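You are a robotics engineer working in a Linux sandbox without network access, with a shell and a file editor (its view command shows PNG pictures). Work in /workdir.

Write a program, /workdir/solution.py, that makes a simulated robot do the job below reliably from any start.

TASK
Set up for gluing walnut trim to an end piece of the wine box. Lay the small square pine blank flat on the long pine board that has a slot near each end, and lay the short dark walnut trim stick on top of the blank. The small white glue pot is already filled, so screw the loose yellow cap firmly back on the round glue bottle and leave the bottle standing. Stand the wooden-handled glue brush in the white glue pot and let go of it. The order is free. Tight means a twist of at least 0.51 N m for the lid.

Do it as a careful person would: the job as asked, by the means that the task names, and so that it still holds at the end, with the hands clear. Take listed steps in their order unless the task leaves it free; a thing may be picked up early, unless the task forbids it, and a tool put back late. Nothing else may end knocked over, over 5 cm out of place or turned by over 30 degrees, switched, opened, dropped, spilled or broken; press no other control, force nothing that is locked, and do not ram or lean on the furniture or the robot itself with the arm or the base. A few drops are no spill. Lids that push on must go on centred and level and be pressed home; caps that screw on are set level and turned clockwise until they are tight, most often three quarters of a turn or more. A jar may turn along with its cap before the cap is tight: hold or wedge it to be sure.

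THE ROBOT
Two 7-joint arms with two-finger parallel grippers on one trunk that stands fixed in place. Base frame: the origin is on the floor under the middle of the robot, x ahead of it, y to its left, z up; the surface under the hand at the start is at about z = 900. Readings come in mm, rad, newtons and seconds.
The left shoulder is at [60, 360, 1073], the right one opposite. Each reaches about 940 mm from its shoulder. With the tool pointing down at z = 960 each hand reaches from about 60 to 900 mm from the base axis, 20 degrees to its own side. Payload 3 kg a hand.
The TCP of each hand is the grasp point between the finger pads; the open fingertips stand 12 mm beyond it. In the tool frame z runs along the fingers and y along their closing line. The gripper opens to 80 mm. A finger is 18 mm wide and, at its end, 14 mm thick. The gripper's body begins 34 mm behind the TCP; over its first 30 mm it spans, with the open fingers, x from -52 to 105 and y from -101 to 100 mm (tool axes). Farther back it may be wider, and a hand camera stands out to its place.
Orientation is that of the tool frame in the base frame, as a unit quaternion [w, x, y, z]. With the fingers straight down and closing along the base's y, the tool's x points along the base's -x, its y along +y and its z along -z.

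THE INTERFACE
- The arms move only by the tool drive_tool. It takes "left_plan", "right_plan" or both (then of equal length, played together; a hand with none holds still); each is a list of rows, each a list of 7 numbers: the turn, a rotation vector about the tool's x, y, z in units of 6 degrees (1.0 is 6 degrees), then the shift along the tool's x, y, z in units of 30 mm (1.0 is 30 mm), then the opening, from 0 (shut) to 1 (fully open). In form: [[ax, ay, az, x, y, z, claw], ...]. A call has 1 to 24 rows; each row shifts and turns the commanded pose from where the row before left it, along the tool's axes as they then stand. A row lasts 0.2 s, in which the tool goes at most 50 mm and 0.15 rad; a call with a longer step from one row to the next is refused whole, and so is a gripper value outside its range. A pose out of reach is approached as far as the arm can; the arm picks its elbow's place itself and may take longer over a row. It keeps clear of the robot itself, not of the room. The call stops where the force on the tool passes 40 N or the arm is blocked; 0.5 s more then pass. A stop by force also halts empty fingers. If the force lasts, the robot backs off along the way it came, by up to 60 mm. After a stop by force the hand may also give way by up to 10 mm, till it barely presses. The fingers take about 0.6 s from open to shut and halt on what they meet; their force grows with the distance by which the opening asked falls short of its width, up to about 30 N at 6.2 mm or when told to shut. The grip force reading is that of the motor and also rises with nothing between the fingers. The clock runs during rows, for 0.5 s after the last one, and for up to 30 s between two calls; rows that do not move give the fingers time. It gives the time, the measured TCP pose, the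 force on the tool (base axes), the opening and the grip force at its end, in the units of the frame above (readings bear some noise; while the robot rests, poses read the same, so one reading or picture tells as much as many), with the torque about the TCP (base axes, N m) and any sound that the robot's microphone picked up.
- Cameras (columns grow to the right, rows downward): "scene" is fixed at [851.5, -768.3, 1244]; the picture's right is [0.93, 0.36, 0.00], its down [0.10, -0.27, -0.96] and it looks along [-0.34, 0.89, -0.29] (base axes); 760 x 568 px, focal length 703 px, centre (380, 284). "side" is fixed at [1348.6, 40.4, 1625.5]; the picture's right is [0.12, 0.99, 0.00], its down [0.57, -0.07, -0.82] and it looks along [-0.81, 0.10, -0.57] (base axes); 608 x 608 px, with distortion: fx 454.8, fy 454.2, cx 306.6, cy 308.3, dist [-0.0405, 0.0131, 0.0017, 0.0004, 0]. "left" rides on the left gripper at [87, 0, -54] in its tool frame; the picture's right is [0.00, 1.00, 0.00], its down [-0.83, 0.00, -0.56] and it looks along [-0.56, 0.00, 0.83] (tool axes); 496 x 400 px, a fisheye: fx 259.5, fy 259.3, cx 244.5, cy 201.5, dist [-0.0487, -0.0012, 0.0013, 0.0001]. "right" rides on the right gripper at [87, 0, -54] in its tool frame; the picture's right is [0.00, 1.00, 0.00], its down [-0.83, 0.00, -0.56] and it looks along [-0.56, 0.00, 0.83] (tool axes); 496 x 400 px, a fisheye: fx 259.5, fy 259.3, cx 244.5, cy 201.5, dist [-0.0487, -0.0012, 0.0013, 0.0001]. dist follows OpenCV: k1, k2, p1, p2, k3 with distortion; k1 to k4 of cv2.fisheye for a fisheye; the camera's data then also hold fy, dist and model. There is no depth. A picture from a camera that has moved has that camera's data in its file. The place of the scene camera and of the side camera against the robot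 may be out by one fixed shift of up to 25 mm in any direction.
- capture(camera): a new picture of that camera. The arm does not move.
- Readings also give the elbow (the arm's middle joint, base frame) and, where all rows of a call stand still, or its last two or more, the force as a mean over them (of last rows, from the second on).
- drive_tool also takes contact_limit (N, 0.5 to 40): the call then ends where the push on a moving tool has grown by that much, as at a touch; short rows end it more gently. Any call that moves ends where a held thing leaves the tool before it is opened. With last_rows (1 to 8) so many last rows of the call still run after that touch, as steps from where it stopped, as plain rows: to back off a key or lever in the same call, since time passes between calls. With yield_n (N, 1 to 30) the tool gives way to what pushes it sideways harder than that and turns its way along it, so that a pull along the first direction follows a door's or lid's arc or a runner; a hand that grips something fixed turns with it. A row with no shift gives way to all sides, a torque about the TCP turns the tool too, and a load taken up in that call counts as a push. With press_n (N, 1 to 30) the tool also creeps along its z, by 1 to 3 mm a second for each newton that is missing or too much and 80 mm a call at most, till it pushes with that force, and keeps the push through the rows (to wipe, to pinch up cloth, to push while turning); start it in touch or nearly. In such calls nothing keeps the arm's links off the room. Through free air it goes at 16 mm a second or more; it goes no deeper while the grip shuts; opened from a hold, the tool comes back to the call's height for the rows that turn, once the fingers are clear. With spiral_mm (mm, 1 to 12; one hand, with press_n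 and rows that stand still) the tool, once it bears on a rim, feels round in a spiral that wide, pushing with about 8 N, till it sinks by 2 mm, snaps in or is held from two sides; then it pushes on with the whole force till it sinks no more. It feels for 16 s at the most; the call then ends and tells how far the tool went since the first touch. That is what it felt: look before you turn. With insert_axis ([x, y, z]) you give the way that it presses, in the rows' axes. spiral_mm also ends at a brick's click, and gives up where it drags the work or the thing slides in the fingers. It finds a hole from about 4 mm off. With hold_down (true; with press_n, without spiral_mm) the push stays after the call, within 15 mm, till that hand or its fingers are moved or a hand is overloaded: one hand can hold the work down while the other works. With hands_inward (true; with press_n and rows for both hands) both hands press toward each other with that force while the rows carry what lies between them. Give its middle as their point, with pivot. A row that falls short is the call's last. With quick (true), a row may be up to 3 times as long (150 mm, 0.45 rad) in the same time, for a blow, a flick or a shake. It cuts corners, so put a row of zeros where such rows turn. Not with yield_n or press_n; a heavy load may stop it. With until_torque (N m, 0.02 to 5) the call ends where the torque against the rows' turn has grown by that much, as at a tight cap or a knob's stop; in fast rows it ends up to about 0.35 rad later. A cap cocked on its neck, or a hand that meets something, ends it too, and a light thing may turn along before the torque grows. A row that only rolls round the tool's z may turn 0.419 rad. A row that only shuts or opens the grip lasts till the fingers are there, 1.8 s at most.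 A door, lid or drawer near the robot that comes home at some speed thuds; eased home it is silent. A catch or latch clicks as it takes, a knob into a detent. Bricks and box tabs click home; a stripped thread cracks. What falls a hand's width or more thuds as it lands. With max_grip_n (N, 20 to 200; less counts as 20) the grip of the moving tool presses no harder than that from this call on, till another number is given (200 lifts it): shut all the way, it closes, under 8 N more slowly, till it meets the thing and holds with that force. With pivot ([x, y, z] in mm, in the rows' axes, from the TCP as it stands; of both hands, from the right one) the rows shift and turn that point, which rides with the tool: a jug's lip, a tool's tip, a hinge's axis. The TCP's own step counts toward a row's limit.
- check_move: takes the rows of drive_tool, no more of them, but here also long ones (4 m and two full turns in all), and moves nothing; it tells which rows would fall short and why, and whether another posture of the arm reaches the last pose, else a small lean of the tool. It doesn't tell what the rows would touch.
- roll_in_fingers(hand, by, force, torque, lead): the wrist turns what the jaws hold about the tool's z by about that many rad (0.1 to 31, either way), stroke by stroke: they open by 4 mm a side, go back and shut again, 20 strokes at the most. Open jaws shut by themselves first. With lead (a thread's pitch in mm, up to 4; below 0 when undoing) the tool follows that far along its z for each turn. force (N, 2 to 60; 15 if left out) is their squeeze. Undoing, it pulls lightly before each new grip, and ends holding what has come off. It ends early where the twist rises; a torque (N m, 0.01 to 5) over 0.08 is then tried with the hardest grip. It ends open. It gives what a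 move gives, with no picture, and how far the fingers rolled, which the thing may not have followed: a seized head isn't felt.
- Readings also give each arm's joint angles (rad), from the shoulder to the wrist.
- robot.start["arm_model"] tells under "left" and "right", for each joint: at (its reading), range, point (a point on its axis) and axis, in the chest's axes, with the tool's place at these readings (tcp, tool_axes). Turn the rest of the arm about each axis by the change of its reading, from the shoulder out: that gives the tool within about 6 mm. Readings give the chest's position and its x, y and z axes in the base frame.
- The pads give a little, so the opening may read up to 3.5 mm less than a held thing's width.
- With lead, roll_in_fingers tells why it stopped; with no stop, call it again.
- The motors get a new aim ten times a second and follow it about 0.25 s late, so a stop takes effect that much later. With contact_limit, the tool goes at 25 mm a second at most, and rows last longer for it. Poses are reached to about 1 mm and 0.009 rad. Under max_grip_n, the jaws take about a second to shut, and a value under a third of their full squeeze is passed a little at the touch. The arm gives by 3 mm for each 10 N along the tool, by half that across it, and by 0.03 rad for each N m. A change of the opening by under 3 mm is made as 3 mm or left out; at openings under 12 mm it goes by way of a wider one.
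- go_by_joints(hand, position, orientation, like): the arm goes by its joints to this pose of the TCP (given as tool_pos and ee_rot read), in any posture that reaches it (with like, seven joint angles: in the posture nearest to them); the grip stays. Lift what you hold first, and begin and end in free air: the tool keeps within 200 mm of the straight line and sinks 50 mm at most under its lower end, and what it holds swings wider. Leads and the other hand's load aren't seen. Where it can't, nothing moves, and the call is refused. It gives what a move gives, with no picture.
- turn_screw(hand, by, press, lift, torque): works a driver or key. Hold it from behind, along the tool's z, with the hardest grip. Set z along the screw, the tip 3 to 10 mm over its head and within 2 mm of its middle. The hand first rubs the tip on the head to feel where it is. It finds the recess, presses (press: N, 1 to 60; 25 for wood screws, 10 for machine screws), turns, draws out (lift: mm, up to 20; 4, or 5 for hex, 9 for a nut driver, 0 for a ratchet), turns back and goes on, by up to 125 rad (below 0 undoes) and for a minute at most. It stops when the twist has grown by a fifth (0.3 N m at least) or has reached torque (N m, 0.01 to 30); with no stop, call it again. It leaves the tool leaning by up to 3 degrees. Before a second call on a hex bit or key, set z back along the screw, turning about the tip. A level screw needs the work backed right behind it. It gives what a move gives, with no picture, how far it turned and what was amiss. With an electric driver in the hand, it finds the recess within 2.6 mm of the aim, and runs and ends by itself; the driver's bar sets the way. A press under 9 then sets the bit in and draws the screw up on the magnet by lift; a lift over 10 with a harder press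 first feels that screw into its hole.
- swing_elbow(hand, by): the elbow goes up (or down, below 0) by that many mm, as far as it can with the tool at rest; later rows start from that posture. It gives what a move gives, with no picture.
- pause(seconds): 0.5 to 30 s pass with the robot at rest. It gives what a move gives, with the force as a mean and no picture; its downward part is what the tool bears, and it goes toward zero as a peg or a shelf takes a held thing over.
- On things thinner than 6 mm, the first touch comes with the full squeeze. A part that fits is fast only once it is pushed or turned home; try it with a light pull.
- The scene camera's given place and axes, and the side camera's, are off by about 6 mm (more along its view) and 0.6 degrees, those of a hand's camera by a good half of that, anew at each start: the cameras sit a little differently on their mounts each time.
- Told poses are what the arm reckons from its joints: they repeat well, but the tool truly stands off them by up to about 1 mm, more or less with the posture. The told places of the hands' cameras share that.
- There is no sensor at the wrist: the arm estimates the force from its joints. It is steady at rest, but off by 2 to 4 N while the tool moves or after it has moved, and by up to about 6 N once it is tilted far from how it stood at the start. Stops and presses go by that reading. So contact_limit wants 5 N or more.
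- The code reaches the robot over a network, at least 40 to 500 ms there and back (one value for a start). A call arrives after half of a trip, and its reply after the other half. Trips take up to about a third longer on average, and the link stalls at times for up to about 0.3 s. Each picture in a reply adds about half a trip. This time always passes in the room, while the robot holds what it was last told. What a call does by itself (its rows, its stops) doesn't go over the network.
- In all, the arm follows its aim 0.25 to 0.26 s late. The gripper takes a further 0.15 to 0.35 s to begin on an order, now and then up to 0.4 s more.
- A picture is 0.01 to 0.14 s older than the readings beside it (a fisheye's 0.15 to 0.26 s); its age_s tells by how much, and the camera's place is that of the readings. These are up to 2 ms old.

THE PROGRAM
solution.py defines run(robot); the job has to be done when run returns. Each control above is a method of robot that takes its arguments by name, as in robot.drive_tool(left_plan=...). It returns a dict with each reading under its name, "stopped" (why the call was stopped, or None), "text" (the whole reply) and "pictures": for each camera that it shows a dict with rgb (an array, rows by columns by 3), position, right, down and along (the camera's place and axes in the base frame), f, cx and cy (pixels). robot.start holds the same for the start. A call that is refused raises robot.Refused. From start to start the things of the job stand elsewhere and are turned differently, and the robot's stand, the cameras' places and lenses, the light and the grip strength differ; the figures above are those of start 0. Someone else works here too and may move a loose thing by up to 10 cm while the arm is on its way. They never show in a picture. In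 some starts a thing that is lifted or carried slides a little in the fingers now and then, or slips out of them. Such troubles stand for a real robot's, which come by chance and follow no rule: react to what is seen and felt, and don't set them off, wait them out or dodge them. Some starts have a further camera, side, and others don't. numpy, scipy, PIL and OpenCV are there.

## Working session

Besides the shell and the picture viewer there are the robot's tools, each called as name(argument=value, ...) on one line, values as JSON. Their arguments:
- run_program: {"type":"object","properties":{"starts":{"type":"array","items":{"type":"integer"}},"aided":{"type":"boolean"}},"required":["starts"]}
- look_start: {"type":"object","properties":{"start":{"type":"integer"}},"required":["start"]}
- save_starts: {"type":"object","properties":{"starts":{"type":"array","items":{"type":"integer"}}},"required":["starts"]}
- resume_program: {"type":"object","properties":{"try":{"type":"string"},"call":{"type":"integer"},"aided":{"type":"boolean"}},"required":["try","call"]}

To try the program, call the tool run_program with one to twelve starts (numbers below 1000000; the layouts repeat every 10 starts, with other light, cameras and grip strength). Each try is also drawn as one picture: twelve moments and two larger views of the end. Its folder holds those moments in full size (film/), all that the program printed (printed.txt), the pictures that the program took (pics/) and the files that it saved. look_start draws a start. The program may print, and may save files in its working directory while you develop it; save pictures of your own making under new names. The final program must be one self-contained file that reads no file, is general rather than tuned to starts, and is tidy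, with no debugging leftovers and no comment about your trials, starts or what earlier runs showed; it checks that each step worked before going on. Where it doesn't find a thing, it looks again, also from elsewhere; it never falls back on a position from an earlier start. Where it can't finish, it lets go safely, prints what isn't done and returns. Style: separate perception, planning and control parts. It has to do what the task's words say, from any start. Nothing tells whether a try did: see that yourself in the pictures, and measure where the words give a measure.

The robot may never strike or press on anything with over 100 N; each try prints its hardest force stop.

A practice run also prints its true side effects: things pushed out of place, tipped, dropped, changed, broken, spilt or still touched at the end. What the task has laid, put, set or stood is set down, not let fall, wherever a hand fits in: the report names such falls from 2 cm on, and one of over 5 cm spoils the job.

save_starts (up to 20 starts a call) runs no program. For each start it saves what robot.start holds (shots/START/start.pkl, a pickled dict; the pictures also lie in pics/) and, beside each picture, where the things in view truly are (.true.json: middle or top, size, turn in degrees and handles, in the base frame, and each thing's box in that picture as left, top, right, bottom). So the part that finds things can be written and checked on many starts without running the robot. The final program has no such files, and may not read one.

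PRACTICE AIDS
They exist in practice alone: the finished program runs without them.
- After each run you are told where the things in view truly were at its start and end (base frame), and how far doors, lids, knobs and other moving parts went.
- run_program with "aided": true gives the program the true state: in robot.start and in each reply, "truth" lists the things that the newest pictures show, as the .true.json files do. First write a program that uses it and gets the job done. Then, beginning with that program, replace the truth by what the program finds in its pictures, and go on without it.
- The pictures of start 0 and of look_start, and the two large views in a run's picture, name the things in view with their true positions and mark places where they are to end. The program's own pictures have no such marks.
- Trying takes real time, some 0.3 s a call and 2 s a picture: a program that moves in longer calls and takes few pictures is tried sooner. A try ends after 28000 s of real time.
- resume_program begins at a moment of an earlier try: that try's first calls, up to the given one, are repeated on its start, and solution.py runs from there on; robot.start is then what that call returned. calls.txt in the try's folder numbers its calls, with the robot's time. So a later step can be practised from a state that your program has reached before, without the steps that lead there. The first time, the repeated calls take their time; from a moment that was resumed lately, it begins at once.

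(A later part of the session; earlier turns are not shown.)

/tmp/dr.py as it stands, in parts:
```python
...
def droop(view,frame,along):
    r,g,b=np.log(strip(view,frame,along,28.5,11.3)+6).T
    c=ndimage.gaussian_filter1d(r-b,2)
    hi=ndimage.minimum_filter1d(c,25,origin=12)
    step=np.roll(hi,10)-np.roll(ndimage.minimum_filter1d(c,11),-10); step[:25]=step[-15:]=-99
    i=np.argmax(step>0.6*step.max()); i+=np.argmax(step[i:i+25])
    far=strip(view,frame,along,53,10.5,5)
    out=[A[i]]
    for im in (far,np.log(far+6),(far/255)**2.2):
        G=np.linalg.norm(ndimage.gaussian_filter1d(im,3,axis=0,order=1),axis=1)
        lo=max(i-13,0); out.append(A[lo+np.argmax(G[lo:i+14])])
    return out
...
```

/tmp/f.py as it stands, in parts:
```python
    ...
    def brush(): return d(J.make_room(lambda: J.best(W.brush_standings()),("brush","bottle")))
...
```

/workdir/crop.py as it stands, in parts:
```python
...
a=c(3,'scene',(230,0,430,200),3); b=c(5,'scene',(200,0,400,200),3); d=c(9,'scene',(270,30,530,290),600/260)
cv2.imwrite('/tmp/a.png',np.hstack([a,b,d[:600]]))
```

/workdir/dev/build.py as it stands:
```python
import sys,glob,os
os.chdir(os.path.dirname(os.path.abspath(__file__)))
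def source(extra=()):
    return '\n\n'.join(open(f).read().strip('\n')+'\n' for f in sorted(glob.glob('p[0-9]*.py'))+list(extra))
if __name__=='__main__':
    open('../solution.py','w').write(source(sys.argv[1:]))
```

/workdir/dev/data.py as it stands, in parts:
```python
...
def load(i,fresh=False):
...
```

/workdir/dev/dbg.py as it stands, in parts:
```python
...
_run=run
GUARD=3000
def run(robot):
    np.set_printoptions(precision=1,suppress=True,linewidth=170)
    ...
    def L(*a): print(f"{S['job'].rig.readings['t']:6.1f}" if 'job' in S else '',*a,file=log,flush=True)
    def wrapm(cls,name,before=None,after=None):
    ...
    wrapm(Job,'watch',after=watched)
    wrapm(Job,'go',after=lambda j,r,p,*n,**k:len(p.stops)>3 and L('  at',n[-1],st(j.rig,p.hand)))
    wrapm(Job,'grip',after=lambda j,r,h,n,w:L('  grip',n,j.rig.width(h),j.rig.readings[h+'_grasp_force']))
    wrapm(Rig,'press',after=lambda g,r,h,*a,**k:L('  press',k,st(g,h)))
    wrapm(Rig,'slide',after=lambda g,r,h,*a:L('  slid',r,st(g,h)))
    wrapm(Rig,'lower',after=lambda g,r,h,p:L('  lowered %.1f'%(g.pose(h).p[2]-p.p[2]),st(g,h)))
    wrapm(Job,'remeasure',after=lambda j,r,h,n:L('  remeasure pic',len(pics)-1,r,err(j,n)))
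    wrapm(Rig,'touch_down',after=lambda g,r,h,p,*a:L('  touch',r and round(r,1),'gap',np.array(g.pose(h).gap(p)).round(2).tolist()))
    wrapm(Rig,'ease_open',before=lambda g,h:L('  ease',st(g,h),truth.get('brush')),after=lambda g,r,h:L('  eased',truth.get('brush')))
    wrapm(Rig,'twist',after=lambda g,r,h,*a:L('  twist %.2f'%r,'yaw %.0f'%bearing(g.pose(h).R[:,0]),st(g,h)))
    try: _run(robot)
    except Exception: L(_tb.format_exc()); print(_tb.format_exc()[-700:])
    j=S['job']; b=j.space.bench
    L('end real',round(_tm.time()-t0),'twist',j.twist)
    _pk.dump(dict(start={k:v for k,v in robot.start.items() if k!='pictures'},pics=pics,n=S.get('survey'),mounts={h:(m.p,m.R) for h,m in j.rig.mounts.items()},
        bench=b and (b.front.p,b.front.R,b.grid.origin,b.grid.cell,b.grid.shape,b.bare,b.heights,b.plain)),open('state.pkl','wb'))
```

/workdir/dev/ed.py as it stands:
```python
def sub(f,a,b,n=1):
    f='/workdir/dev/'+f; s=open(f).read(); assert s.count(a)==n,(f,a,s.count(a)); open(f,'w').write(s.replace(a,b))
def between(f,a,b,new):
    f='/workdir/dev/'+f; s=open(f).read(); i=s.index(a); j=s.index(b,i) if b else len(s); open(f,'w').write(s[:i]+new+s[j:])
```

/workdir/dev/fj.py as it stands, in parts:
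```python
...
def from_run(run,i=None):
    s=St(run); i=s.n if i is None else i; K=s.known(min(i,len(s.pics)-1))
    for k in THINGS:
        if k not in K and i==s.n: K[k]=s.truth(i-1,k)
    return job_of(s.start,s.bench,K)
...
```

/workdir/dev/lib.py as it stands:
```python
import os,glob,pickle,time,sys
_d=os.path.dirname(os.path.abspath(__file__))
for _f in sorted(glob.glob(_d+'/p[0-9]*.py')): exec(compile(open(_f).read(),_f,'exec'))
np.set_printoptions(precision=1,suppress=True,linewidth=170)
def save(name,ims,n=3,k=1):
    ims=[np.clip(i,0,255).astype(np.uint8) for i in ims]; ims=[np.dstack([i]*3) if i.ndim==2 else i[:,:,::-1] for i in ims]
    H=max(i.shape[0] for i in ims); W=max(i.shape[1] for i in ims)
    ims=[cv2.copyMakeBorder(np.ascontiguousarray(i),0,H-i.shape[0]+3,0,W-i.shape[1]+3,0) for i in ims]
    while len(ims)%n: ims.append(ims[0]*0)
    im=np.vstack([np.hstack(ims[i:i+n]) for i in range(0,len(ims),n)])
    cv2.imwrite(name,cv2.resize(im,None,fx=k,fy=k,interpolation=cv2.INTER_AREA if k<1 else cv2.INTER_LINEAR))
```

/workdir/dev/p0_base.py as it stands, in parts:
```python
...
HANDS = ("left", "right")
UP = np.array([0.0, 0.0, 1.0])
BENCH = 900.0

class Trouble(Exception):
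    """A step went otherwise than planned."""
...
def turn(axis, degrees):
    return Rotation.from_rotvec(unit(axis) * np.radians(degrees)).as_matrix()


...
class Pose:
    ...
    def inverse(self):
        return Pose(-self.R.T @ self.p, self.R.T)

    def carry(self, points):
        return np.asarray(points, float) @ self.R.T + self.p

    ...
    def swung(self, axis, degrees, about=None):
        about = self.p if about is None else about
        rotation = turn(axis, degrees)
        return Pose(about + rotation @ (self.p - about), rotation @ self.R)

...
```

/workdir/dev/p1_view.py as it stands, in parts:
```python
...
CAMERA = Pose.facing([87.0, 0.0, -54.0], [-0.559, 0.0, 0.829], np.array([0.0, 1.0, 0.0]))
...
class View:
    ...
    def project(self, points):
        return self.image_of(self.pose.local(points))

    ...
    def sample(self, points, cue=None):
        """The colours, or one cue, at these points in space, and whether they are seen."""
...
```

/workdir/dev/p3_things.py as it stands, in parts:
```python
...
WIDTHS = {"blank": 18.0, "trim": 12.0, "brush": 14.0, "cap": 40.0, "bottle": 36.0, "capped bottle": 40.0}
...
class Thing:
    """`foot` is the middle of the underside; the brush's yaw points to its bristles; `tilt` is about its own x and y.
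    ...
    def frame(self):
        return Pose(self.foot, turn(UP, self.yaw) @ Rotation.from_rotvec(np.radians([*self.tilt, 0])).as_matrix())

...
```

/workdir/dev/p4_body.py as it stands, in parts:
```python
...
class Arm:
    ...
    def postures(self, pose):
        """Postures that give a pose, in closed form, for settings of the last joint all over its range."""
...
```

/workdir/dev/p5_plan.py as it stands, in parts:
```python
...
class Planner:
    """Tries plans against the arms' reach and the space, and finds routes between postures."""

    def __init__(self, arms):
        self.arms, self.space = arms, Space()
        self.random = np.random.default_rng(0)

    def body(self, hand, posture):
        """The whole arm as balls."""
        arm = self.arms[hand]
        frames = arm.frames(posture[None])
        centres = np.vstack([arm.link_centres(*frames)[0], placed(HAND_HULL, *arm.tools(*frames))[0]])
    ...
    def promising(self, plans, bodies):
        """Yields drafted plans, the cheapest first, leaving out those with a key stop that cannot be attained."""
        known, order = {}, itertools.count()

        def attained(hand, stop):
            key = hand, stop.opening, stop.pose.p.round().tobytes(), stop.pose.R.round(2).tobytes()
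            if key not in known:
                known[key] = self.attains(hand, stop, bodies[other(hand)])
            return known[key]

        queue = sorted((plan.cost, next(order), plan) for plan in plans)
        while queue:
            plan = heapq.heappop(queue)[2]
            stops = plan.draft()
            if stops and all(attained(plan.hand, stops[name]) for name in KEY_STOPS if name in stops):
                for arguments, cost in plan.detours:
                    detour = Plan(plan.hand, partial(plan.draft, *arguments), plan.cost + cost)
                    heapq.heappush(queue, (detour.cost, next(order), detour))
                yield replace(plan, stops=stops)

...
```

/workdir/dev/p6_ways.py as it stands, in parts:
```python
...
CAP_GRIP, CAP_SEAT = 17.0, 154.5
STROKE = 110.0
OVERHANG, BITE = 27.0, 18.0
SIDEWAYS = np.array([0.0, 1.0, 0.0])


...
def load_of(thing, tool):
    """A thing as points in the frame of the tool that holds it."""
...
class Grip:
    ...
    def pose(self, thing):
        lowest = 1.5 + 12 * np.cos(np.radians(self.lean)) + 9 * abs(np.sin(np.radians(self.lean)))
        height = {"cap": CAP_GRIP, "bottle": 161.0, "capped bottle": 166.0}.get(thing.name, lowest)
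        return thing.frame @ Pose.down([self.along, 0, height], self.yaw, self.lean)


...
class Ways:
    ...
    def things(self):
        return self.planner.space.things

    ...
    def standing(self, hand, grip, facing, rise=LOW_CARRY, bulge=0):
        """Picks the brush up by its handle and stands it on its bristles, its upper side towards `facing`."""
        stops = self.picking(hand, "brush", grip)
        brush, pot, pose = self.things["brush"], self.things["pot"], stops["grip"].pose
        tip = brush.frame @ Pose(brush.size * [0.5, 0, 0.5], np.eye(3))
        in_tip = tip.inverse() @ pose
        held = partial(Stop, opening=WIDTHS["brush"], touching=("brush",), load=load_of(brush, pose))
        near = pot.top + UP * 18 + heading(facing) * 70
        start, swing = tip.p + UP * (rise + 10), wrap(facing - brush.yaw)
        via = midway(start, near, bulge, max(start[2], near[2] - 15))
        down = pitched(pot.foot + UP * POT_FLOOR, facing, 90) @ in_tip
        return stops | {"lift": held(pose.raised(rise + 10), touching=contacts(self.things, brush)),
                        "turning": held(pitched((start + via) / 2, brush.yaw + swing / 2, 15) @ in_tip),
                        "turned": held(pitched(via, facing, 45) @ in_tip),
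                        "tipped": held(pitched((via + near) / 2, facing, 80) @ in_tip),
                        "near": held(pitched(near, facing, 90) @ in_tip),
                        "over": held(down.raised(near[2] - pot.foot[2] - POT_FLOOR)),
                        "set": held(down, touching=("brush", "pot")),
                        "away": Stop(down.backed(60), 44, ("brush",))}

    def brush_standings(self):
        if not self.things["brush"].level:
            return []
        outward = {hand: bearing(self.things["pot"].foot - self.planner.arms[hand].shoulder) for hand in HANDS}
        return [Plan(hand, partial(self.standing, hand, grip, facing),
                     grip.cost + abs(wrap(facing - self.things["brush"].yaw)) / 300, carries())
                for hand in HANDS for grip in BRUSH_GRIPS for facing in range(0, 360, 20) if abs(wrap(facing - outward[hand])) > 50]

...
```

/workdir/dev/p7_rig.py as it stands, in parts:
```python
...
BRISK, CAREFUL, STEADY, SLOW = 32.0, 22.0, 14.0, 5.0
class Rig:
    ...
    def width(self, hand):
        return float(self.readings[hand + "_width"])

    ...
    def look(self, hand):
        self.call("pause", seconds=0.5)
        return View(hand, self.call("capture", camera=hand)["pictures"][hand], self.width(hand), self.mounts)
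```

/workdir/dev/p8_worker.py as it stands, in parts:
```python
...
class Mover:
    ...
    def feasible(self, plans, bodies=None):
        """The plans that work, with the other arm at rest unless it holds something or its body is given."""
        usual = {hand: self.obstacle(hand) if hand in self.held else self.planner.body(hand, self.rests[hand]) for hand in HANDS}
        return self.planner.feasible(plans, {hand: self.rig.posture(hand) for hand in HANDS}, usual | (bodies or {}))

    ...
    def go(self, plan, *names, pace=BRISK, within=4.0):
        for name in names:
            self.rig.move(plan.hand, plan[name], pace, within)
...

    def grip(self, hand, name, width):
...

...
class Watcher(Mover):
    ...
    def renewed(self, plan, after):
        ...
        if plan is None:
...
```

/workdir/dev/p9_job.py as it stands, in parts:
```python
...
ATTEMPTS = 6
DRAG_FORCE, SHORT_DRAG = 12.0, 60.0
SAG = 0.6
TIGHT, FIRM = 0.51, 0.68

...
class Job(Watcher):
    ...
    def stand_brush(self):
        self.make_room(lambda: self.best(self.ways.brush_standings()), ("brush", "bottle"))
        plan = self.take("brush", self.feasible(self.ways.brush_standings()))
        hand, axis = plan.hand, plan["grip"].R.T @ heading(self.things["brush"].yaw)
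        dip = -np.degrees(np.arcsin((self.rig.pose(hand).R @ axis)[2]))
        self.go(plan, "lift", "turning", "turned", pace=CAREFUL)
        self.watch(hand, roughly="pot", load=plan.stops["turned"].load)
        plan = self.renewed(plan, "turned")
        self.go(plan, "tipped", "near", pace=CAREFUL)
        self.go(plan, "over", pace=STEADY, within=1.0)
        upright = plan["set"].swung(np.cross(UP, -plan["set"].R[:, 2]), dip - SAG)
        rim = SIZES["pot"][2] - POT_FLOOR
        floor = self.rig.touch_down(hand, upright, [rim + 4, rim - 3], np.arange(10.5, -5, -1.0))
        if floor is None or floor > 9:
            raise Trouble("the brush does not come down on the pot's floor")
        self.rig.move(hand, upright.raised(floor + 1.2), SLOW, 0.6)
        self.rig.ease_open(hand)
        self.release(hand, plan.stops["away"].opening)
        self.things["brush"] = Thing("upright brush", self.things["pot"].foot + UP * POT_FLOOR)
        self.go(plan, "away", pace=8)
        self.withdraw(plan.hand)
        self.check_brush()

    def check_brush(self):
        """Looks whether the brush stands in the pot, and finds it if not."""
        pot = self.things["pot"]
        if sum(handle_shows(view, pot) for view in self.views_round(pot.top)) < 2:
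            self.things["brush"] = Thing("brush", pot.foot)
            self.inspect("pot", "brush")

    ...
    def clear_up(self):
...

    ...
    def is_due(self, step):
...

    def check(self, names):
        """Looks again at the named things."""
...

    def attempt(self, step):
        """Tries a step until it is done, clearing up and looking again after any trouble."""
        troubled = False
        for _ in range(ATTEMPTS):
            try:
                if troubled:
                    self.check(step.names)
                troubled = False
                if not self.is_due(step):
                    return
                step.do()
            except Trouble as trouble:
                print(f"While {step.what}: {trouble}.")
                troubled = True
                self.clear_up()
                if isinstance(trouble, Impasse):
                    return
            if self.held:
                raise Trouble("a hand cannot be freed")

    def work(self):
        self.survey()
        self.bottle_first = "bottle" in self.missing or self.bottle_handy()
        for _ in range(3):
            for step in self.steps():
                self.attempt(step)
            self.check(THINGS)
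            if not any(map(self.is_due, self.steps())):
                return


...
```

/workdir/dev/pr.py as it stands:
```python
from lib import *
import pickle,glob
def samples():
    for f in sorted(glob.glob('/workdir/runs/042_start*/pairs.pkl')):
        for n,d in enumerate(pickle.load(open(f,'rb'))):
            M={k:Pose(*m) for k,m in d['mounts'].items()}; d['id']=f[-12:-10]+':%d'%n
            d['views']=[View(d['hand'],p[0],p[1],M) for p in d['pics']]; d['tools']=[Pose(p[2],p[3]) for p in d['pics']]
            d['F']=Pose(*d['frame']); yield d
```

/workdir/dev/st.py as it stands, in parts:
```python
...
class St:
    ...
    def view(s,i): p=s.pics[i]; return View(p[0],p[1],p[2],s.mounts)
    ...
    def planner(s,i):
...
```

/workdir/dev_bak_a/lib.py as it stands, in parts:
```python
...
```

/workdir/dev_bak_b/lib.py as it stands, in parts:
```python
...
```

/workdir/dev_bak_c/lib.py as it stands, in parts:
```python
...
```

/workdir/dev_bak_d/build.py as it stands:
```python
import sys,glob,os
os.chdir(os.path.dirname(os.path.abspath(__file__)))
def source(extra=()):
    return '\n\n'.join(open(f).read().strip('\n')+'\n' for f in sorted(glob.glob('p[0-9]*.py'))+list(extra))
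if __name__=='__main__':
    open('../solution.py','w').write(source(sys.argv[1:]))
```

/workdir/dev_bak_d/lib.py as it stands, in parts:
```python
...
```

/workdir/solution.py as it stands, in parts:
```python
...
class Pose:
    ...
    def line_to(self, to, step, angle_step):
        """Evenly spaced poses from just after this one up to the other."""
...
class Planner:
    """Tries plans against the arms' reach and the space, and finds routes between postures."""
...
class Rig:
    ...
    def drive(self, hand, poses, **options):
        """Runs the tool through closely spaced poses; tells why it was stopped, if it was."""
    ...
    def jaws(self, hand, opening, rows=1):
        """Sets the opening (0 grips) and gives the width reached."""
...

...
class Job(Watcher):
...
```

```bash
cd /workdir/dev; sed -i 's/far=strip(view,frame,along,53,10.5,5)/far=strip(view,frame,along,56,11.8,5)/; s/lo=max(i-13,0); out.append(A\[lo+np.argmax(G\[lo:i+14\])\])/lo=max(i-8,0); out.append(A[lo+np.argmax(G[lo:i+17])])/' /tmp/dr.py; python3 /tmp/dr.py | grep -v '^0'; python3 - <<'E'
import pickle,numpy as np
for r in pickle.load(open('/tmp/dr.pkl','rb'))[::3]: print(r[0],r[1],'%.1f'%r[2],*[np.round(np.array(x[:2])-(r[2] if k else 0),1) for k,x in enumerate(r[3])])
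E
```

```text
1 abs grip bad 1 noslip 0.59+-0.48 slip 0.64+-0.54
1 abs near bad 1 noslip -1.04+-0.89 slip -0.49+-0.78
1 abs over bad 2 noslip -1.02+-0.84 slip -0.60+-0.87
1 dif near bad 3 noslip -1.58+-0.88 slip -1.14+-0.90
1 dif over bad 4 noslip -1.60+-0.87 slip -1.29+-1.03
2 abs grip bad 3 noslip 0.69+-0.37 slip 0.71+-0.51
2 abs near bad 1 noslip -0.99+-0.82 slip -0.48+-0.74
2 abs over bad 2 noslip -0.95+-0.79 slip -0.62+-0.81
2 dif near bad 3 noslip -1.57+-0.83 slip -1.20+-0.88
2 dif over bad 5 noslip -1.57+-0.86 slip -1.45+-0.94
3 abs grip bad 1 noslip 0.53+-0.46 slip 0.58+-0.52
3 abs near bad 3 noslip -1.07+-0.93 slip -0.57+-0.78
3 abs over bad 2 noslip -1.06+-0.90 slip -0.57+-0.93
3 dif near bad 3 noslip -1.56+-0.90 slip -1.08+-0.91
3 dif over bad 3 noslip -1.59+-0.89 slip -1.15+-1.06
61:0 (0, -10, -66) 2.7 [1.3 0.7] [ 0.3 -1.3] [ 0.5 -1.1]
61:3 (0, -20, -50) 2.9 [ 0.9 -0.7] [ 0.1 -0.9] [ 0.5 -0.4]
61:6 (0, -20, -50) 0.1 [ 0.8 -0.8] [-0.  -1.3] [-0.  -1.2]
61:9 (0, -20, -50) 0.2 [ 0.6 -1. ] [-0.6 -1.4] [-0.7 -1.4]
63:0 (0, 0, -50) 2.5 [0.9 0.9] [0.9 0.7] [0.9 0.7]
63:3 (0, -10, -50) 1.9 [0.8 0.7] [1.4 0.5] [1.4 0.5]
63:6 (0, -10, -50) -0.0 [0.5 0.5] [ 0.4 -1.1] [ 0.4 -1.1]
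63:9 (0, -10, -50) 0.0 [0.6 0.7] [1.5 0.8] [ 1.2 -0.4]
63:12 (0, 0, -50) 0.0 [1. 1.] [0.7 0.7] [0.7 0.8]
65:2 (0, -10, -50) 0.2 [1.  0.8] [-0.5 -2.1] [-0.6 -2.1]
65:5 (0, 0, -50) 0.2 [0.7 0.7] [-0.6 -0.3] [-0.7 -0.4]
65:8 (0, 0, -66) 0.1 [0.8 0.7] [-0.2 -1. ] [-0.1 -0.8]
65:11 (0, 0, -66) 0.3 [0.9 0.8] [-0.2 -0.8] [-0.7 -1.2]
66:2 (0, 0, -50) 3.1 [1.4 1.1] [-1.  -0.5] [-1.2 -2.8]
66:5 (0, 0, -25) 0.2 [1.3 1.4] [-1.2 -0.7] [-1.6 -0.8]
66:8 (0, 0, -25) 1.9 [1.5 1.4] [-0.1 -0.2] [-1.6 -0.8]
66:11 (0, 0, -66) 3.0 [1.1 0.7] [-0.5 -2.1] [-0.4 -2. ]
67:1 (0, 0, -50) 0.1 [1.3 0.9] [-1.  -0.5] [-1.2 -0.6]
67:4 (0, 0, -50) 0.2 [0.9 0.6] [-1.3 -0.6] [-1.2 -0.5]
70:1 (0, 0, -50) 0.1 [0.9 0.8] [-0.6 -2. ] [-0.4 -1.9]
70:4 (0, -10, -50) 0.2 [0.8 0.4] [-0.9 -2.4] [-1.2 -2.5]
70:7 (0, -10, -50) 0.1 [0.6 0.2] [-0.7 -2.2] [-0.5 -2.1]
70:10 (0, -10, -50) 0.0 [1.  0.5] [-0.2 -1.8] [-0.  -1.6]
70:13 (0, -10, -50) 4.7 [1.1 0.6] [ 0.  -1.2] [ 0.1 -1.2]
72:2 (0, 0, -66) -7.5 [-7.5 -6.7] [0.3 1. ] [0.3 0.8]
74:1 (0, -10, -66) 0.2 [0.8 0.7] [ 0.4 -1.2] [-0.3 -1.6]
74:4 (0, 0, -66) 2.2 [0.6 0.7] [0.4 0.1] [0.5 0.1]
74:7 (0, -10, -50) 3.7 [0.9 0.9] [ 0.2 -1.1] [ 0.5 -1. ]
74:10 (0, -10, -66) 0.3 [0.6 0.6] [ 0.3 -1.2] [ 0.3 -1.1]
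74:13 (0, -20, -50) 0.2 [1.2 0.8] [ 0.2 -0.5] [ 0.3 -0.5]
```

```bash
cd /workdir/dev; cat > /tmp/dr2.py <<'E'
import sys; sys.path.insert(0,'/workdir/dev')
from pr import *
import pickle
A=np.arange(24,-18,-0.1); Y=np.arange(-12,12.1,0.5)
def patch(view,frame,along,x=28.5,z=11.3):
    piv=np.array([along,0,5.]); edge=np.array([[x,y,z] for y in Y],float)-piv
    pts=frame.carry(piv+edge@Rotation.from_rotvec(np.radians(A)[:,None]*[0,1,0]).as_matrix().transpose(0,2,1))
    return cv2.remap(view.rgb.astype(np.float32),view.project(pts),None,cv2.INTER_CUBIC)
R=[]
for d in samples():
    Fs=[T@d['tools'][0].inverse()@d['F'] for T in d['tools']]
    R.append((d['id'],d['grip'],-d['u'],[patch(v,F,d['grip'][2]) for v,F in zip(d['views'],Fs)]))
pickle.dump(R,open('/tmp/dr2.pkl','wb'))
ims=[]
for r in R[::2][:44]:
    i=int(round((24-r[2])*10)); im=cv2.resize(r[3][2][max(i-50,0):i+70],(54,150)) if i+70<420 else None
    if im is not None: im[62,::4]=(255,0,0); ims.append(im)
save('/tmp/a.png',ims,22)
E
python3 /tmp/dr2.py
```

```text
(no output)
```

View /tmp/a.png

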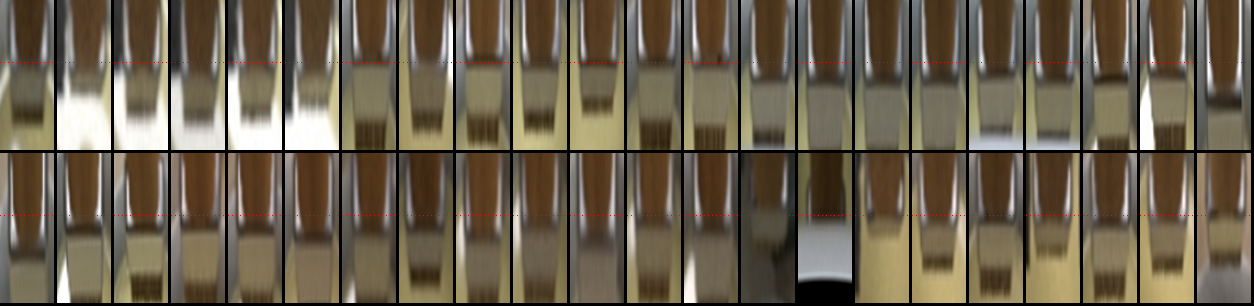

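```bash
cd /workdir/dev; python3 - <<'E'
from pr import *
seen=set()
for d in samples():
    if d['id'][:2] not in seen:
        seen.add(d['id'][:2])
        for v,T in zip(d['views'],d['tools']):
            c=CAMERA.inverse()@T.inverse()@v.told
            print(d['id'],c.p.round(2),np.degrees(Rotation.from_matrix(c.R).as_rotvec()).round(2),end=' | ')
        print()
print(d['pics'][0][0]['right'],d['pics'][0][0]['position'])
E
```

```text
61:0 [-0.8 -0.8  1.4] [-0.1 -0.   0. ] | 61:0 [0.7 0.6 1.4] [-0.3  0.  -0. ] | 61:0 [0.6 0.3 1.5] [-0.2  0.1  0.1] | 
63:0 [-0.   0.3  1.6] [-0.2 -0.1  0. ] | 63:0 [-0.5  0.4  1.4] [-0.2  0.1 -0. ] | 63:0 [-0.2  0.1  1.4] [-0.2  0.   0. ] | 
65:0 [ 0.5 -0.3  1. ] [-0.2  0.1 -0. ] | 65:0 [0.3 0.8 0.5] [-0.1 -0.  -0.1] | 65:0 [0.2 1.1 0.7] [-0.1 -0.  -0.1] | 
66:0 [ 0.4 -0.1  1.4] [-0.2  0.  -0. ] | 66:0 [-0.3  1.1  0.5] [-0.1  0.1  0. ] | 66:0 [-0.2  1.2  0.9] [-0.2  0.1 -0.1] | 
67:0 [0.1 0.4 1.9] [-0.2 -0.1  0. ] | 67:0 [0.  1.1 0.4] [-0.2  0.   0. ] | 67:0 [-0.2  1.1  0.4] [-0.3  0.1 -0.1] | 
70:0 [0.1 0.3 1.5] [-0.3 -0.1  0.1] | 70:0 [-0.2  0.7  0.5] [-0.4 -0.  -0. ] | 70:0 [-0.5  1.   0.7] [-0.2  0.1 -0. ] | 
72:0 [0.2 0.2 1.9] [-0.3 -0.1  0. ] | 72:0 [ 0.2 -0.   1.9] [-0.4 -0.1  0.1] | 72:0 [0.4 0.2 1.8] [-0.3 -0.1  0.1] | 
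74:0 [ 0.5 -0.9  0.9] [-0.2 -0.  -0.2] | 74:0 [0.8 0.1 1.2] [-0.2 -0.2 -0. ] | 74:0 [0.6 0.3 1.2] [-0.2 -0.1 -0.1] | 
[ 1.  -0.3 -0. ] [597.5 509.8 934.8]
```

```bash
cd /workdir/dev; sed -i "s/Fs=\[T@d\['tools'\]\[0\].inverse()@d\['F'\] for T in d\['tools'\]\]/Fs=[v.pose@d['views'][0].pose.inverse()@d['F'] for v in d['views']]/" /tmp/dr.py /tmp/dr2.py; python3 /tmp/dr.py; python3 /tmp/dr2.py
```

```text
0 abs grip bad 1 noslip 0.91+-0.22 slip 0.98+-0.26
0 abs near bad 0 noslip 0.59+-0.36 slip 0.97+-0.47
0 abs over bad 0 noslip 0.56+-0.35 slip 0.92+-0.40
0 dif near bad 1 noslip -0.32+-0.34 slip 0.00+-0.49
0 dif over bad 1 noslip -0.35+-0.35 slip -0.07+-0.42
1 abs grip bad 1 noslip 0.59+-0.48 slip 0.64+-0.54
1 abs near bad 1 noslip -0.29+-0.79 slip 0.28+-0.66
1 abs over bad 3 noslip -0.22+-0.77 slip 0.32+-0.64
1 dif near bad 2 noslip -0.88+-0.74 slip -0.36+-0.68
1 dif over bad 3 noslip -0.85+-0.76 slip -0.32+-0.68
2 abs grip bad 3 noslip 0.69+-0.37 slip 0.71+-0.51
2 abs near bad 0 noslip -0.31+-0.77 slip 0.29+-0.63
2 abs over bad 0 noslip -0.29+-0.77 slip 0.28+-0.63
2 dif near bad 1 noslip -0.94+-0.76 slip -0.45+-0.67
2 dif over bad 1 noslip -0.92+-0.78 slip -0.47+-0.70
3 abs grip bad 1 noslip 0.53+-0.46 slip 0.58+-0.52
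3 abs near bad 0 noslip -0.34+-0.87 slip 0.32+-0.72
3 abs over bad 2 noslip -0.25+-0.86 slip 0.35+-0.70
3 dif near bad 3 noslip -0.82+-0.75 slip -0.26+-0.69
3 dif over bad 3 noslip -0.80+-0.79 slip -0.22+-0.69
```

View /tmp/a.png

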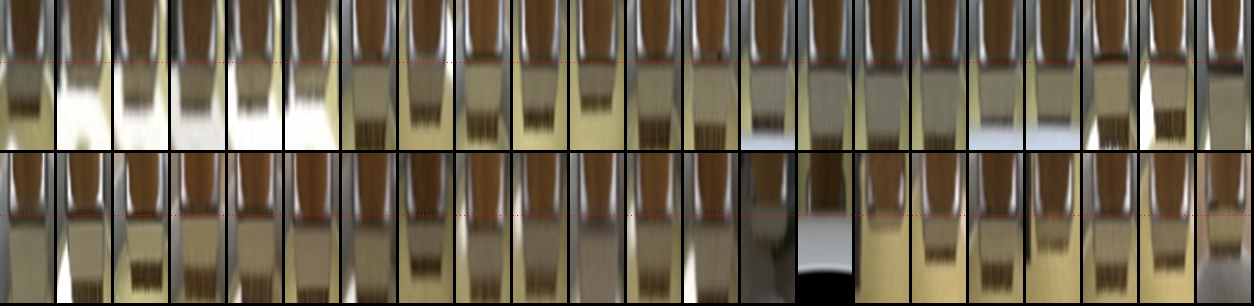

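```bash
cd /workdir/dev; cat >> p3_things.py <<'E'


def droop(view, frame, along):
    """The angle by which the brush has turned out of `frame` in fingers that hold it at `along`, bristles away from the camera.

    It shows in where the warm colour of the handle ends at the ferrule."""
    angles = np.arange(24, -18, -0.1)
    pivot = np.array([along, 0, 5])
    edge = np.linspace([28, -3, 10.3], [28, 3, 10.3], 7) - pivot
    colours, _ = view.sample(frame.carry([pivot + edge @ turn(SIDEWAYS, angle).T for angle in angles]))
    red, _, blue = np.log(colours.mean(1) + 6).T
    warmth = ndimage.gaussian_filter1d(red - blue, 2)
    fall = warmth[:-20] - warmth[20:]
    first = np.argmax(fall > 0.6 * fall.max())
    return angles[first + np.argmax(fall[first:first + 25]) + 10]
E
python3 - <<'E'
from ed import *
sub('p6_ways.py','SIDEWAYS = np.array([0.0, 1.0, 0.0])\n','')
sub('p0_base.py','UP = np.array([0.0, 0.0, 1.0])\n','UP, SIDEWAYS = np.array([0.0, 0.0, 1.0]), np.array([0.0, 1.0, 0.0])\n')
from pr import *
R=[]
for d in samples():
    R.append((d['id'],d['grip'],-d['u'],[droop(v,v.pose@d['views'][0].pose.inverse()@d['F'],d['grip'][2]) for v in d['views']]))
u=np.array([r[2] for r in R]); E=np.array([r[3] for r in R])
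for k in (1,2):
    x=E[:,k]-u
    for nm,m in (('none',abs(u)<1),('small',(u>1)&(u<3)),('mid',(u>=3)&(u<7)),('big',u>7),('neg',u<-1)): print(k,nm,m.sum(),'%.2f+-%.2f [%.1f %.1f]'%(x[m].mean(),x[m].std(),x[m].min(),x[m].max()))
for l in (0,-10,-20): m=np.array([r[1][1]==l and r[2]>-1 for r in R]); x=(E[:,1]-u)[m]; print(l,x.mean().round(2),x.std().round(2))
E
```

```text
1 none 50 -0.60+-0.37 [-1.6 0.4]
1 small 16 -0.17+-0.53 [-1.3 0.8]
1 mid 17 -0.22+-0.26 [-0.6 0.6]
1 big 2 0.33+-0.01 [0.3 0.3]
1 neg 3 2.92+-2.25 [-0.2 5.1]
2 none 50 -0.63+-0.38 [-1.6 0.4]
2 small 16 -0.21+-0.50 [-1.2 0.8]
2 mid 17 -0.29+-0.28 [-1.1 0.1]
2 big 2 0.28+-0.04 [0.2 0.3]
2 neg 3 2.95+-2.20 [-0.1 5.1]
0 -0.41 0.39
-10 -0.46 0.55
-20 -0.38 0.35
```

```bash
cd /workdir/dev; python3 - <<'E'
from ed import *
sub('p3_things.py','[28, -3, 10.3], [28, 3, 10.3]','[28, -3, 10.8], [28, 3, 10.8]')
sub('p9_job.py','SAG = 0.6\n','')
sub('p9_job.py','dip - SAG)','dip)')
sub('p9_job.py','''(self.rig.pose(hand).R @ axis)[2]))
''','''(self.rig.pose(hand).R @ axis)[2]))
        as_gripped = self.rig.look(hand).pose.inverse() @ self.things["brush"].frame
''')
sub('p9_job.py','''        self.go(plan, "tipped", "near", pace=CAREFUL)
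''','''        self.go(plan, "tipped", "near", pace=CAREFUL)
        plan = self.righted(plan, as_gripped)
''')
sub('p9_job.py','''    def check_brush(self):''','''    def righted(self, plan, as_gripped):
        """The plan for standing the brush, allowing for how far it is seen to have turned in the fingers."""
        hand, grip, *way = plan.draft.args
        if grip.yaw == 0 and abs(self.rig.width(hand) - WIDTHS["brush"]) < 2:
            view = self.rig.look(hand)
            angle = droop(view, view.pose @ as_gripped, grip.along)
            if abs(angle) > 1.3:
                draft = partial(self.ways.standing, hand, replace(grip, lean=grip.lean - angle), *way)
                return self.renewed(replace(plan, draft=draft), "near")
        return plan

    def check_brush(self):''')
sub('p6_ways.py','''touching=("brush",), load=load_of(brush, pose))
''','''touching=("brush",), load=load_of(brush, pose))
        drooping = np.vstack([load_of(brush, pose.swung(brush.frame.R[:, 1], -angle)) for angle in (0, DROOP)])
        carried = partial(held, load=drooping)
''')
for n in ('turning','turned','tipped'): sub('p6_ways.py',f'"{n}": held(',f'"{n}": carried(')
sub('p6_ways.py','STROKE = 110.0\n','STROKE, DROOP = 110.0, 14.0\n')
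sub('p5_plan.py','''        self.random = np.random.default_rng(0)
''','''        self.random, self.whim = np.random.default_rng(0), 0.0
''')
sub('p5_plan.py','''    """Tries plans against the arms' reach and the space, and finds routes between postures."""''',
'''    """Tries plans against the arms' reach and the space, and finds routes between postures.

    Up to `whim` is added to each plan's cost by chance, so that a way that has failed is not taken over and over."""''')
sub('p5_plan.py','''        queue = sorted((plan.cost, next(order), plan) for plan in plans)
''','''        plans = [replace(plan, cost=plan.cost + self.random.uniform(0, self.whim)) for plan in plans]
        queue = sorted((plan.cost, next(order), plan) for plan in plans)
''')
between('p9_job.py','    def attempt(self, step):','    def work(self):','''    def attempt(self, step):
        """Tries a step until it is done, clearing up and looking again after any trouble."""
        troubled = False
        for count in range(ATTEMPTS):
            self.planner.whim = 0.5 * max(count - 1, 0)
            try:
                if troubled:
                    self.check(step.names)
                troubled = False
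                if not self.is_due(step):
                    break
                step.do()
            except Trouble as trouble:
                print(f"While {step.what}: {trouble}.")
                troubled = True
                self.clear_up()
                if isinstance(trouble, Impasse):
                    break
            if self.held:
                raise Trouble("a hand cannot be freed")
        self.planner.whim = 0.0

''')
sub('dbg.py',"    wrapm(Rig,'ease_open'","    wrapm(Job,'righted',after=lambda j,r,p,a:L('  righted pic',len(pics)-1,'%.1f'%(p.draft.args[1].lean-r.draft.args[1].lean)))\n    wrapm(Rig,'ease_open'")
E
sed -n '/def attempt/,/def work/p' p9_job.py | tail -5; cat /tmp/f.py; python3 build.py dbg.py; OMP_NUM_THREADS=1 timeout 550 python3 /tmp/f.py 027_start50 027_start51 027_start62 027_start53 027_start54 027_start55 027_start56 027_start57 027_start58 027_start59 2>&1 | cut -c1-220
```

```text
            if self.held:
                raise Trouble("a hand cannot be freed")
        self.planner.whim = 0.0

    def work(self):
import sys; sys.path.insert(0,'/workdir/dev')
from fj import *
def test(J):
    W=J.ways
    def T(what,f):
        t=time.time()
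        try: r=f()
        except Trouble as e: r='TROUBLE '+str(e)
        print(' ',what,r,'%.0fs'%(time.time()-t),flush=True)
    def cap():
        home=J.things['bottle']
        J.make_room(J.bottle_handy,("bottle",)); J.make_room(lambda: J.holdings(W.cappings),("cap",))
        h=J.holdings(W.cappings)[0]; links,hand=np.split(J.planner.body(h.hand,h.postures['grip']),[-6])
        with J.space.supposing(holder=Balls(hand)): c=J.best(W.cappings(other(h.hand)),{h.hand:links})
        J.things.pop('cap'); J.things['bottle']=replace(home,name='capped bottle')
        return d(h)+' | '+d(c)
    def blank():
        s=''
        if not J.best(W.blank_layings()):
            p=J.make_room(J.edge_place,("trim","cap","brush","bottle")); s=f'{p.foot} '+d(J.best(W.blank_drags(p)))+' | '; J.things['blank']=p
        s+=d(J.best(W.blank_layings())); J.things['blank']=Thing('blank',J.things['board'].top,J.things['board'].yaw); return s
    def trim():
        p=J.make_room(lambda: J.best(W.trim_layings()),("trim","bottle")); J.things['trim']=Thing('trim',J.things['blank'].top,J.things['board'].yaw); return d(p)
    def brush(): return d(J.make_room(lambda: J.best(W.brush_standings()),("brush","bottle")))
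    for f in ([cap,blank,trim,brush] if J.bottle_handy() else [blank,trim,cap,brush]): T(f.__name__,f)
if __name__=='__main__':
  for a in sys.argv[1:]:
    print('==',a); test(layout(int(a)) if len(a)==1 else from_run(a))
== 027_start50
  cap right c0.8 0 78 | left c0.3 (300, 0, 60, 0) 300 11s
  blank [488.4 -54.1 900. ] right c0.4  435 12 | right c1.8 2 -1 3 19s
  trim right c0.7  (0, 0, 34.0, 0)  50 0 1s
  brush left c1.1 (0, 0, 36.0, -50) 140 2s
== 027_start51
  cap left c4.6 270 87 | right c2.6 (210, 0, 60, 0) 210 17s
  blank [ 238.2 -185.   900. ] left c0.6  225 12 | left c3.1 2 1 3 32s
  trim right c4.4  (180, 0, 23.0, 0)  8s
   moved brush [335. -40. 900.] right c1.2  (0, 0, 36.0, 0)  14 -130
  brush right c5.4 (0, -20, 36.0, -50) 200 21s
== 027_start62
   moved trim [515. 290. 900.] right c0.5  (0, 0, 34.0, 0) 
  blank [354.1 331.5 900. ] left c1.6  75 12 | left c2.5 0 1 0 50 0 107s
  trim left c1.0  (180, 0, 34.0, 0)  50 0 1s
   moved bottle [495. 290. 900.] left c1.5  (60, 18, 60, 0) 
  cap right c1.6 30 78 | left c0.8 (60, 0, 60, 0) 60 16s
  brush left c4.0 (0, 0, 36.0, -66) 300 14 -130 4s
== 027_start53
  cap right c0.9 345 78 | left c0.3 (330, 0, 60, 0) 330 11s
  blank [539.7 -40.2 900. ] right c0.6  60 12 | left c4.4 0 1 2 190 0 21s
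  trim left c0.9  (180, 0, 34.0, 0)  50 0 1s
  brush left c2.4 (0, 0, 36.0, -50) 120 50 0 2s
== 027_start54
   moved cap [525. 515. 900.] left c2.4  (300, 0, 60, 0)  190 0
  cap right c2.6 15 87 | left c0.5 (60, 0, 60, 0) 60 30s
  blank [442.5  -0.3 900. ] right c0.4  345 12 | left c1.4 3 1 3 50 0 17s
  trim right c0.7  (0, 0, 34.0, 0)  50 0 1s
  brush left c5.3 (0, -20, 36.0, -66) 260 110 0 4s
== 027_start55
  cap right c1.6 0 78 | left c1.1 (240, 0, 60, 0) 240 28s
  blank [ 488.2 -104.   900. ] right c0.4  444 12 | left c1.2 2 1 3 50 0 15s
  trim right c0.7  (180, 0, 34.0, 0)  50 0 2s
  brush left c1.0 (0, 0, 36.0, -50) 100 2s
== 027_start56
   moved cap [545. -55. 900.] left c3.1  (180, -30, 60, 0)  50 0
  cap right c4.4 0 78 | left c0.9 (270, 0, 60, 0) 270 22s
  blank [493.5  34.2 900. ] left c0.4  360 12 | right c1.2 3 -1 3 50 0 18s
  trim left c0.9  (180, 0, 34.0, 0)  50 0 1s
  brush left c1.6 (0, 0, 36.0, -50) 140 50 0 2s
== 027_start57
  cap right c1.3 15 78 | left c0.6 (0, 0, 60, 0) 0 13s
  blank [488.6 -15.3 900. ] left c0.5  225 12 | right c1.3 2 -1 3 50 0 15s
  trim right c1.9  (0, -18, 34.0, 0)  1s
  brush left c4.4 (0, 0, 36.0, -25) 120 4s
== 027_start58
  cap right c2.2 105 78 | left c0.9 (0, 0, 60, 0) 0 17s
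  blank [442.5 -31.9 900. ] right c0.8  390 12 | right c4.1 3 -1 3 50 -180 30s
  trim right c1.1  (180, 0, 34.0, 0)  50 0 1s
  brush left c1.8 (0, -10, 36.0, -50) 60 14 -130 2s
== 027_start59
  cap right c3.8 60 87 | left c1.8 (0, 0, 60, 0) 0 20s
```

```bash
cd /workdir/dev; cat > /tmp/g.py <<'E'
import sys; sys.path.insert(0,'/workdir/dev')
from fj import *
import lib
for a in sys.argv[1:]:
    J=from_run(a); W=J.ways
    J.things.pop('cap'); J.things['bottle']=replace(J.things['bottle'],name='capped bottle')
    J.things['blank']=Thing('blank',J.things['board'].top,J.things['board'].yaw); J.things['trim']=Thing('trim',J.things['blank'].top,J.things['board'].yaw)
    for D in (0.001,8,14):
        W.standing.__func__.__globals__['DROOP']=D
        t=time.time(); P=list(itertools.islice(J.feasible(W.brush_standings()),3)); print(a,D,[d(p) for p in P],round(time.time()-t))
E
OMP_NUM_THREADS=1 timeout 550 python3 /tmp/g.py 027_start51 027_start54 027_start57 027_start59 027_start62
```

```text
027_start51 0.001 [] 7
027_start51 8 [] 7
027_start51 14 [] 6
027_start54 0.001 ['left c5.3 (0, -20, 36.0, -66) 260 110 0', 'left c5.9 (0, -20, 25.0, -66) 260 110 0', 'left c6.1 (180, 20, 36.0, -66) 260 110 0'] 4
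027_start54 8 ['left c5.3 (0, -20, 36.0, -66) 260 110 0', 'left c5.9 (0, -20, 25.0, -66) 260 110 0', 'left c6.1 (180, 20, 36.0, -66) 260 110 0'] 4
027_start54 14 ['left c5.3 (0, -20, 36.0, -66) 260 110 0', 'left c5.9 (0, -20, 25.0, -66) 260 110 0', 'left c6.1 (180, 20, 36.0, -66) 260 110 0'] 4
027_start57 0.001 ['left c4.4 (0, 0, 36.0, -25) 120', 'left c4.4 (0, -10, 36.0, -25) 120', 'left c4.4 (0, 0, 25.0, -25) 120'] 4
027_start57 8 ['left c4.4 (0, 0, 36.0, -25) 120', 'left c4.4 (0, -10, 36.0, -25) 120', 'left c4.4 (0, 0, 25.0, -25) 120'] 4
027_start57 14 ['left c4.4 (0, 0, 36.0, -25) 120', 'left c4.4 (0, -10, 36.0, -25) 120', 'left c4.4 (0, 0, 25.0, -25) 120'] 5
027_start59 0.001 ['left c1.1 (0, 0, 36.0, -50) 100', 'left c1.5 (0, 0, 36.0, -50) 100 50 0', 'left c1.7 (0, 0, 25.0, -50) 100'] 2
027_start59 8 ['left c1.1 (0, 0, 36.0, -50) 100', 'left c1.5 (0, 0, 36.0, -50) 100 50 0', 'left c1.7 (0, 0, 25.0, -50) 100'] 3
027_start59 14 ['left c1.1 (0, 0, 36.0, -50) 100', 'left c1.5 (0, 0, 36.0, -50) 100 50 0', 'left c1.7 (0, 0, 25.0, -50) 100'] 3
027_start62 0.001 ['left c3.8 (0, 0, 36.0, -66) 300 50 0', 'left c4.0 (0, 0, 36.0, -66) 300 14 -130', 'left c4.3 (0, 0, 36.0, -66) 300 110 0'] 6
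027_start62 8 ['left c4.0 (0, 0, 36.0, -66) 300 14 -130', 'left c4.5 (0, 0, 25.0, -66) 300 14 -130', 'left c4.6 (0, 0, 36.0, -66) 300 50 0'] 7
027_start62 14 ['left c4.0 (0, 0, 36.0, -66) 300 14 -130', 'left c4.5 (0, 0, 25.0, -66) 300 14 -130', 'left c4.9 (0, 0, 36.0, -66) 300 50 -180'] 8
```

```bash
cd /workdir/dev; python3 - <<'E'
from ed import *
sub('dbg.py',"    try: _run(robot)\n","""    rng=np.random.default_rng(int(abs(robot.start['left_tool_pos'][0]*10+robot.start['right_tool_pos'][1]*1000))); due={k:int(rng.integers(*n)) for k,n in INJECT.items()}
    _go=Job.go
    def go(j,p,*names,**k):
        for n in names:
            t=j.held.get(p.hand)
            if t in due and n in ('lift','tipping','tipped','via','over','near','turning','turned'):
                due[t]-=1
                if due[t]<0:
                    del due[t]; way=j.rig.pose(p.hand).line_to(p[n],10,4); j.rig.drive(p.hand,way[:rng.integers(len(way))+1])
                    L('!! INJECT drop',t,'towards',n,j.rig.pose(p.hand).p); j.rig.jaws(p.hand,j.rig.width(p.hand)+(40 if t=='blank' else 6),3); j.rig.jaws(p.hand,0); raise Trouble('injected drop')
            _go(j,p,n,**k)
    if INJECT: Job.go=go
    try: _run(robot)
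""")
sub('dbg.py',"GUARD=3000\n","GUARD=4200\nINJECT={}\n")
E
python3 build.py dbg.py; echo "INJECT=dict(cap=(0,3),blank=(1,5),trim=(1,3))" >> ../solution.py; python3 -m py_compile ../solution.py; cp -r /workdir/dev /workdir/dev_bak_e
```

```text
(no output)
```

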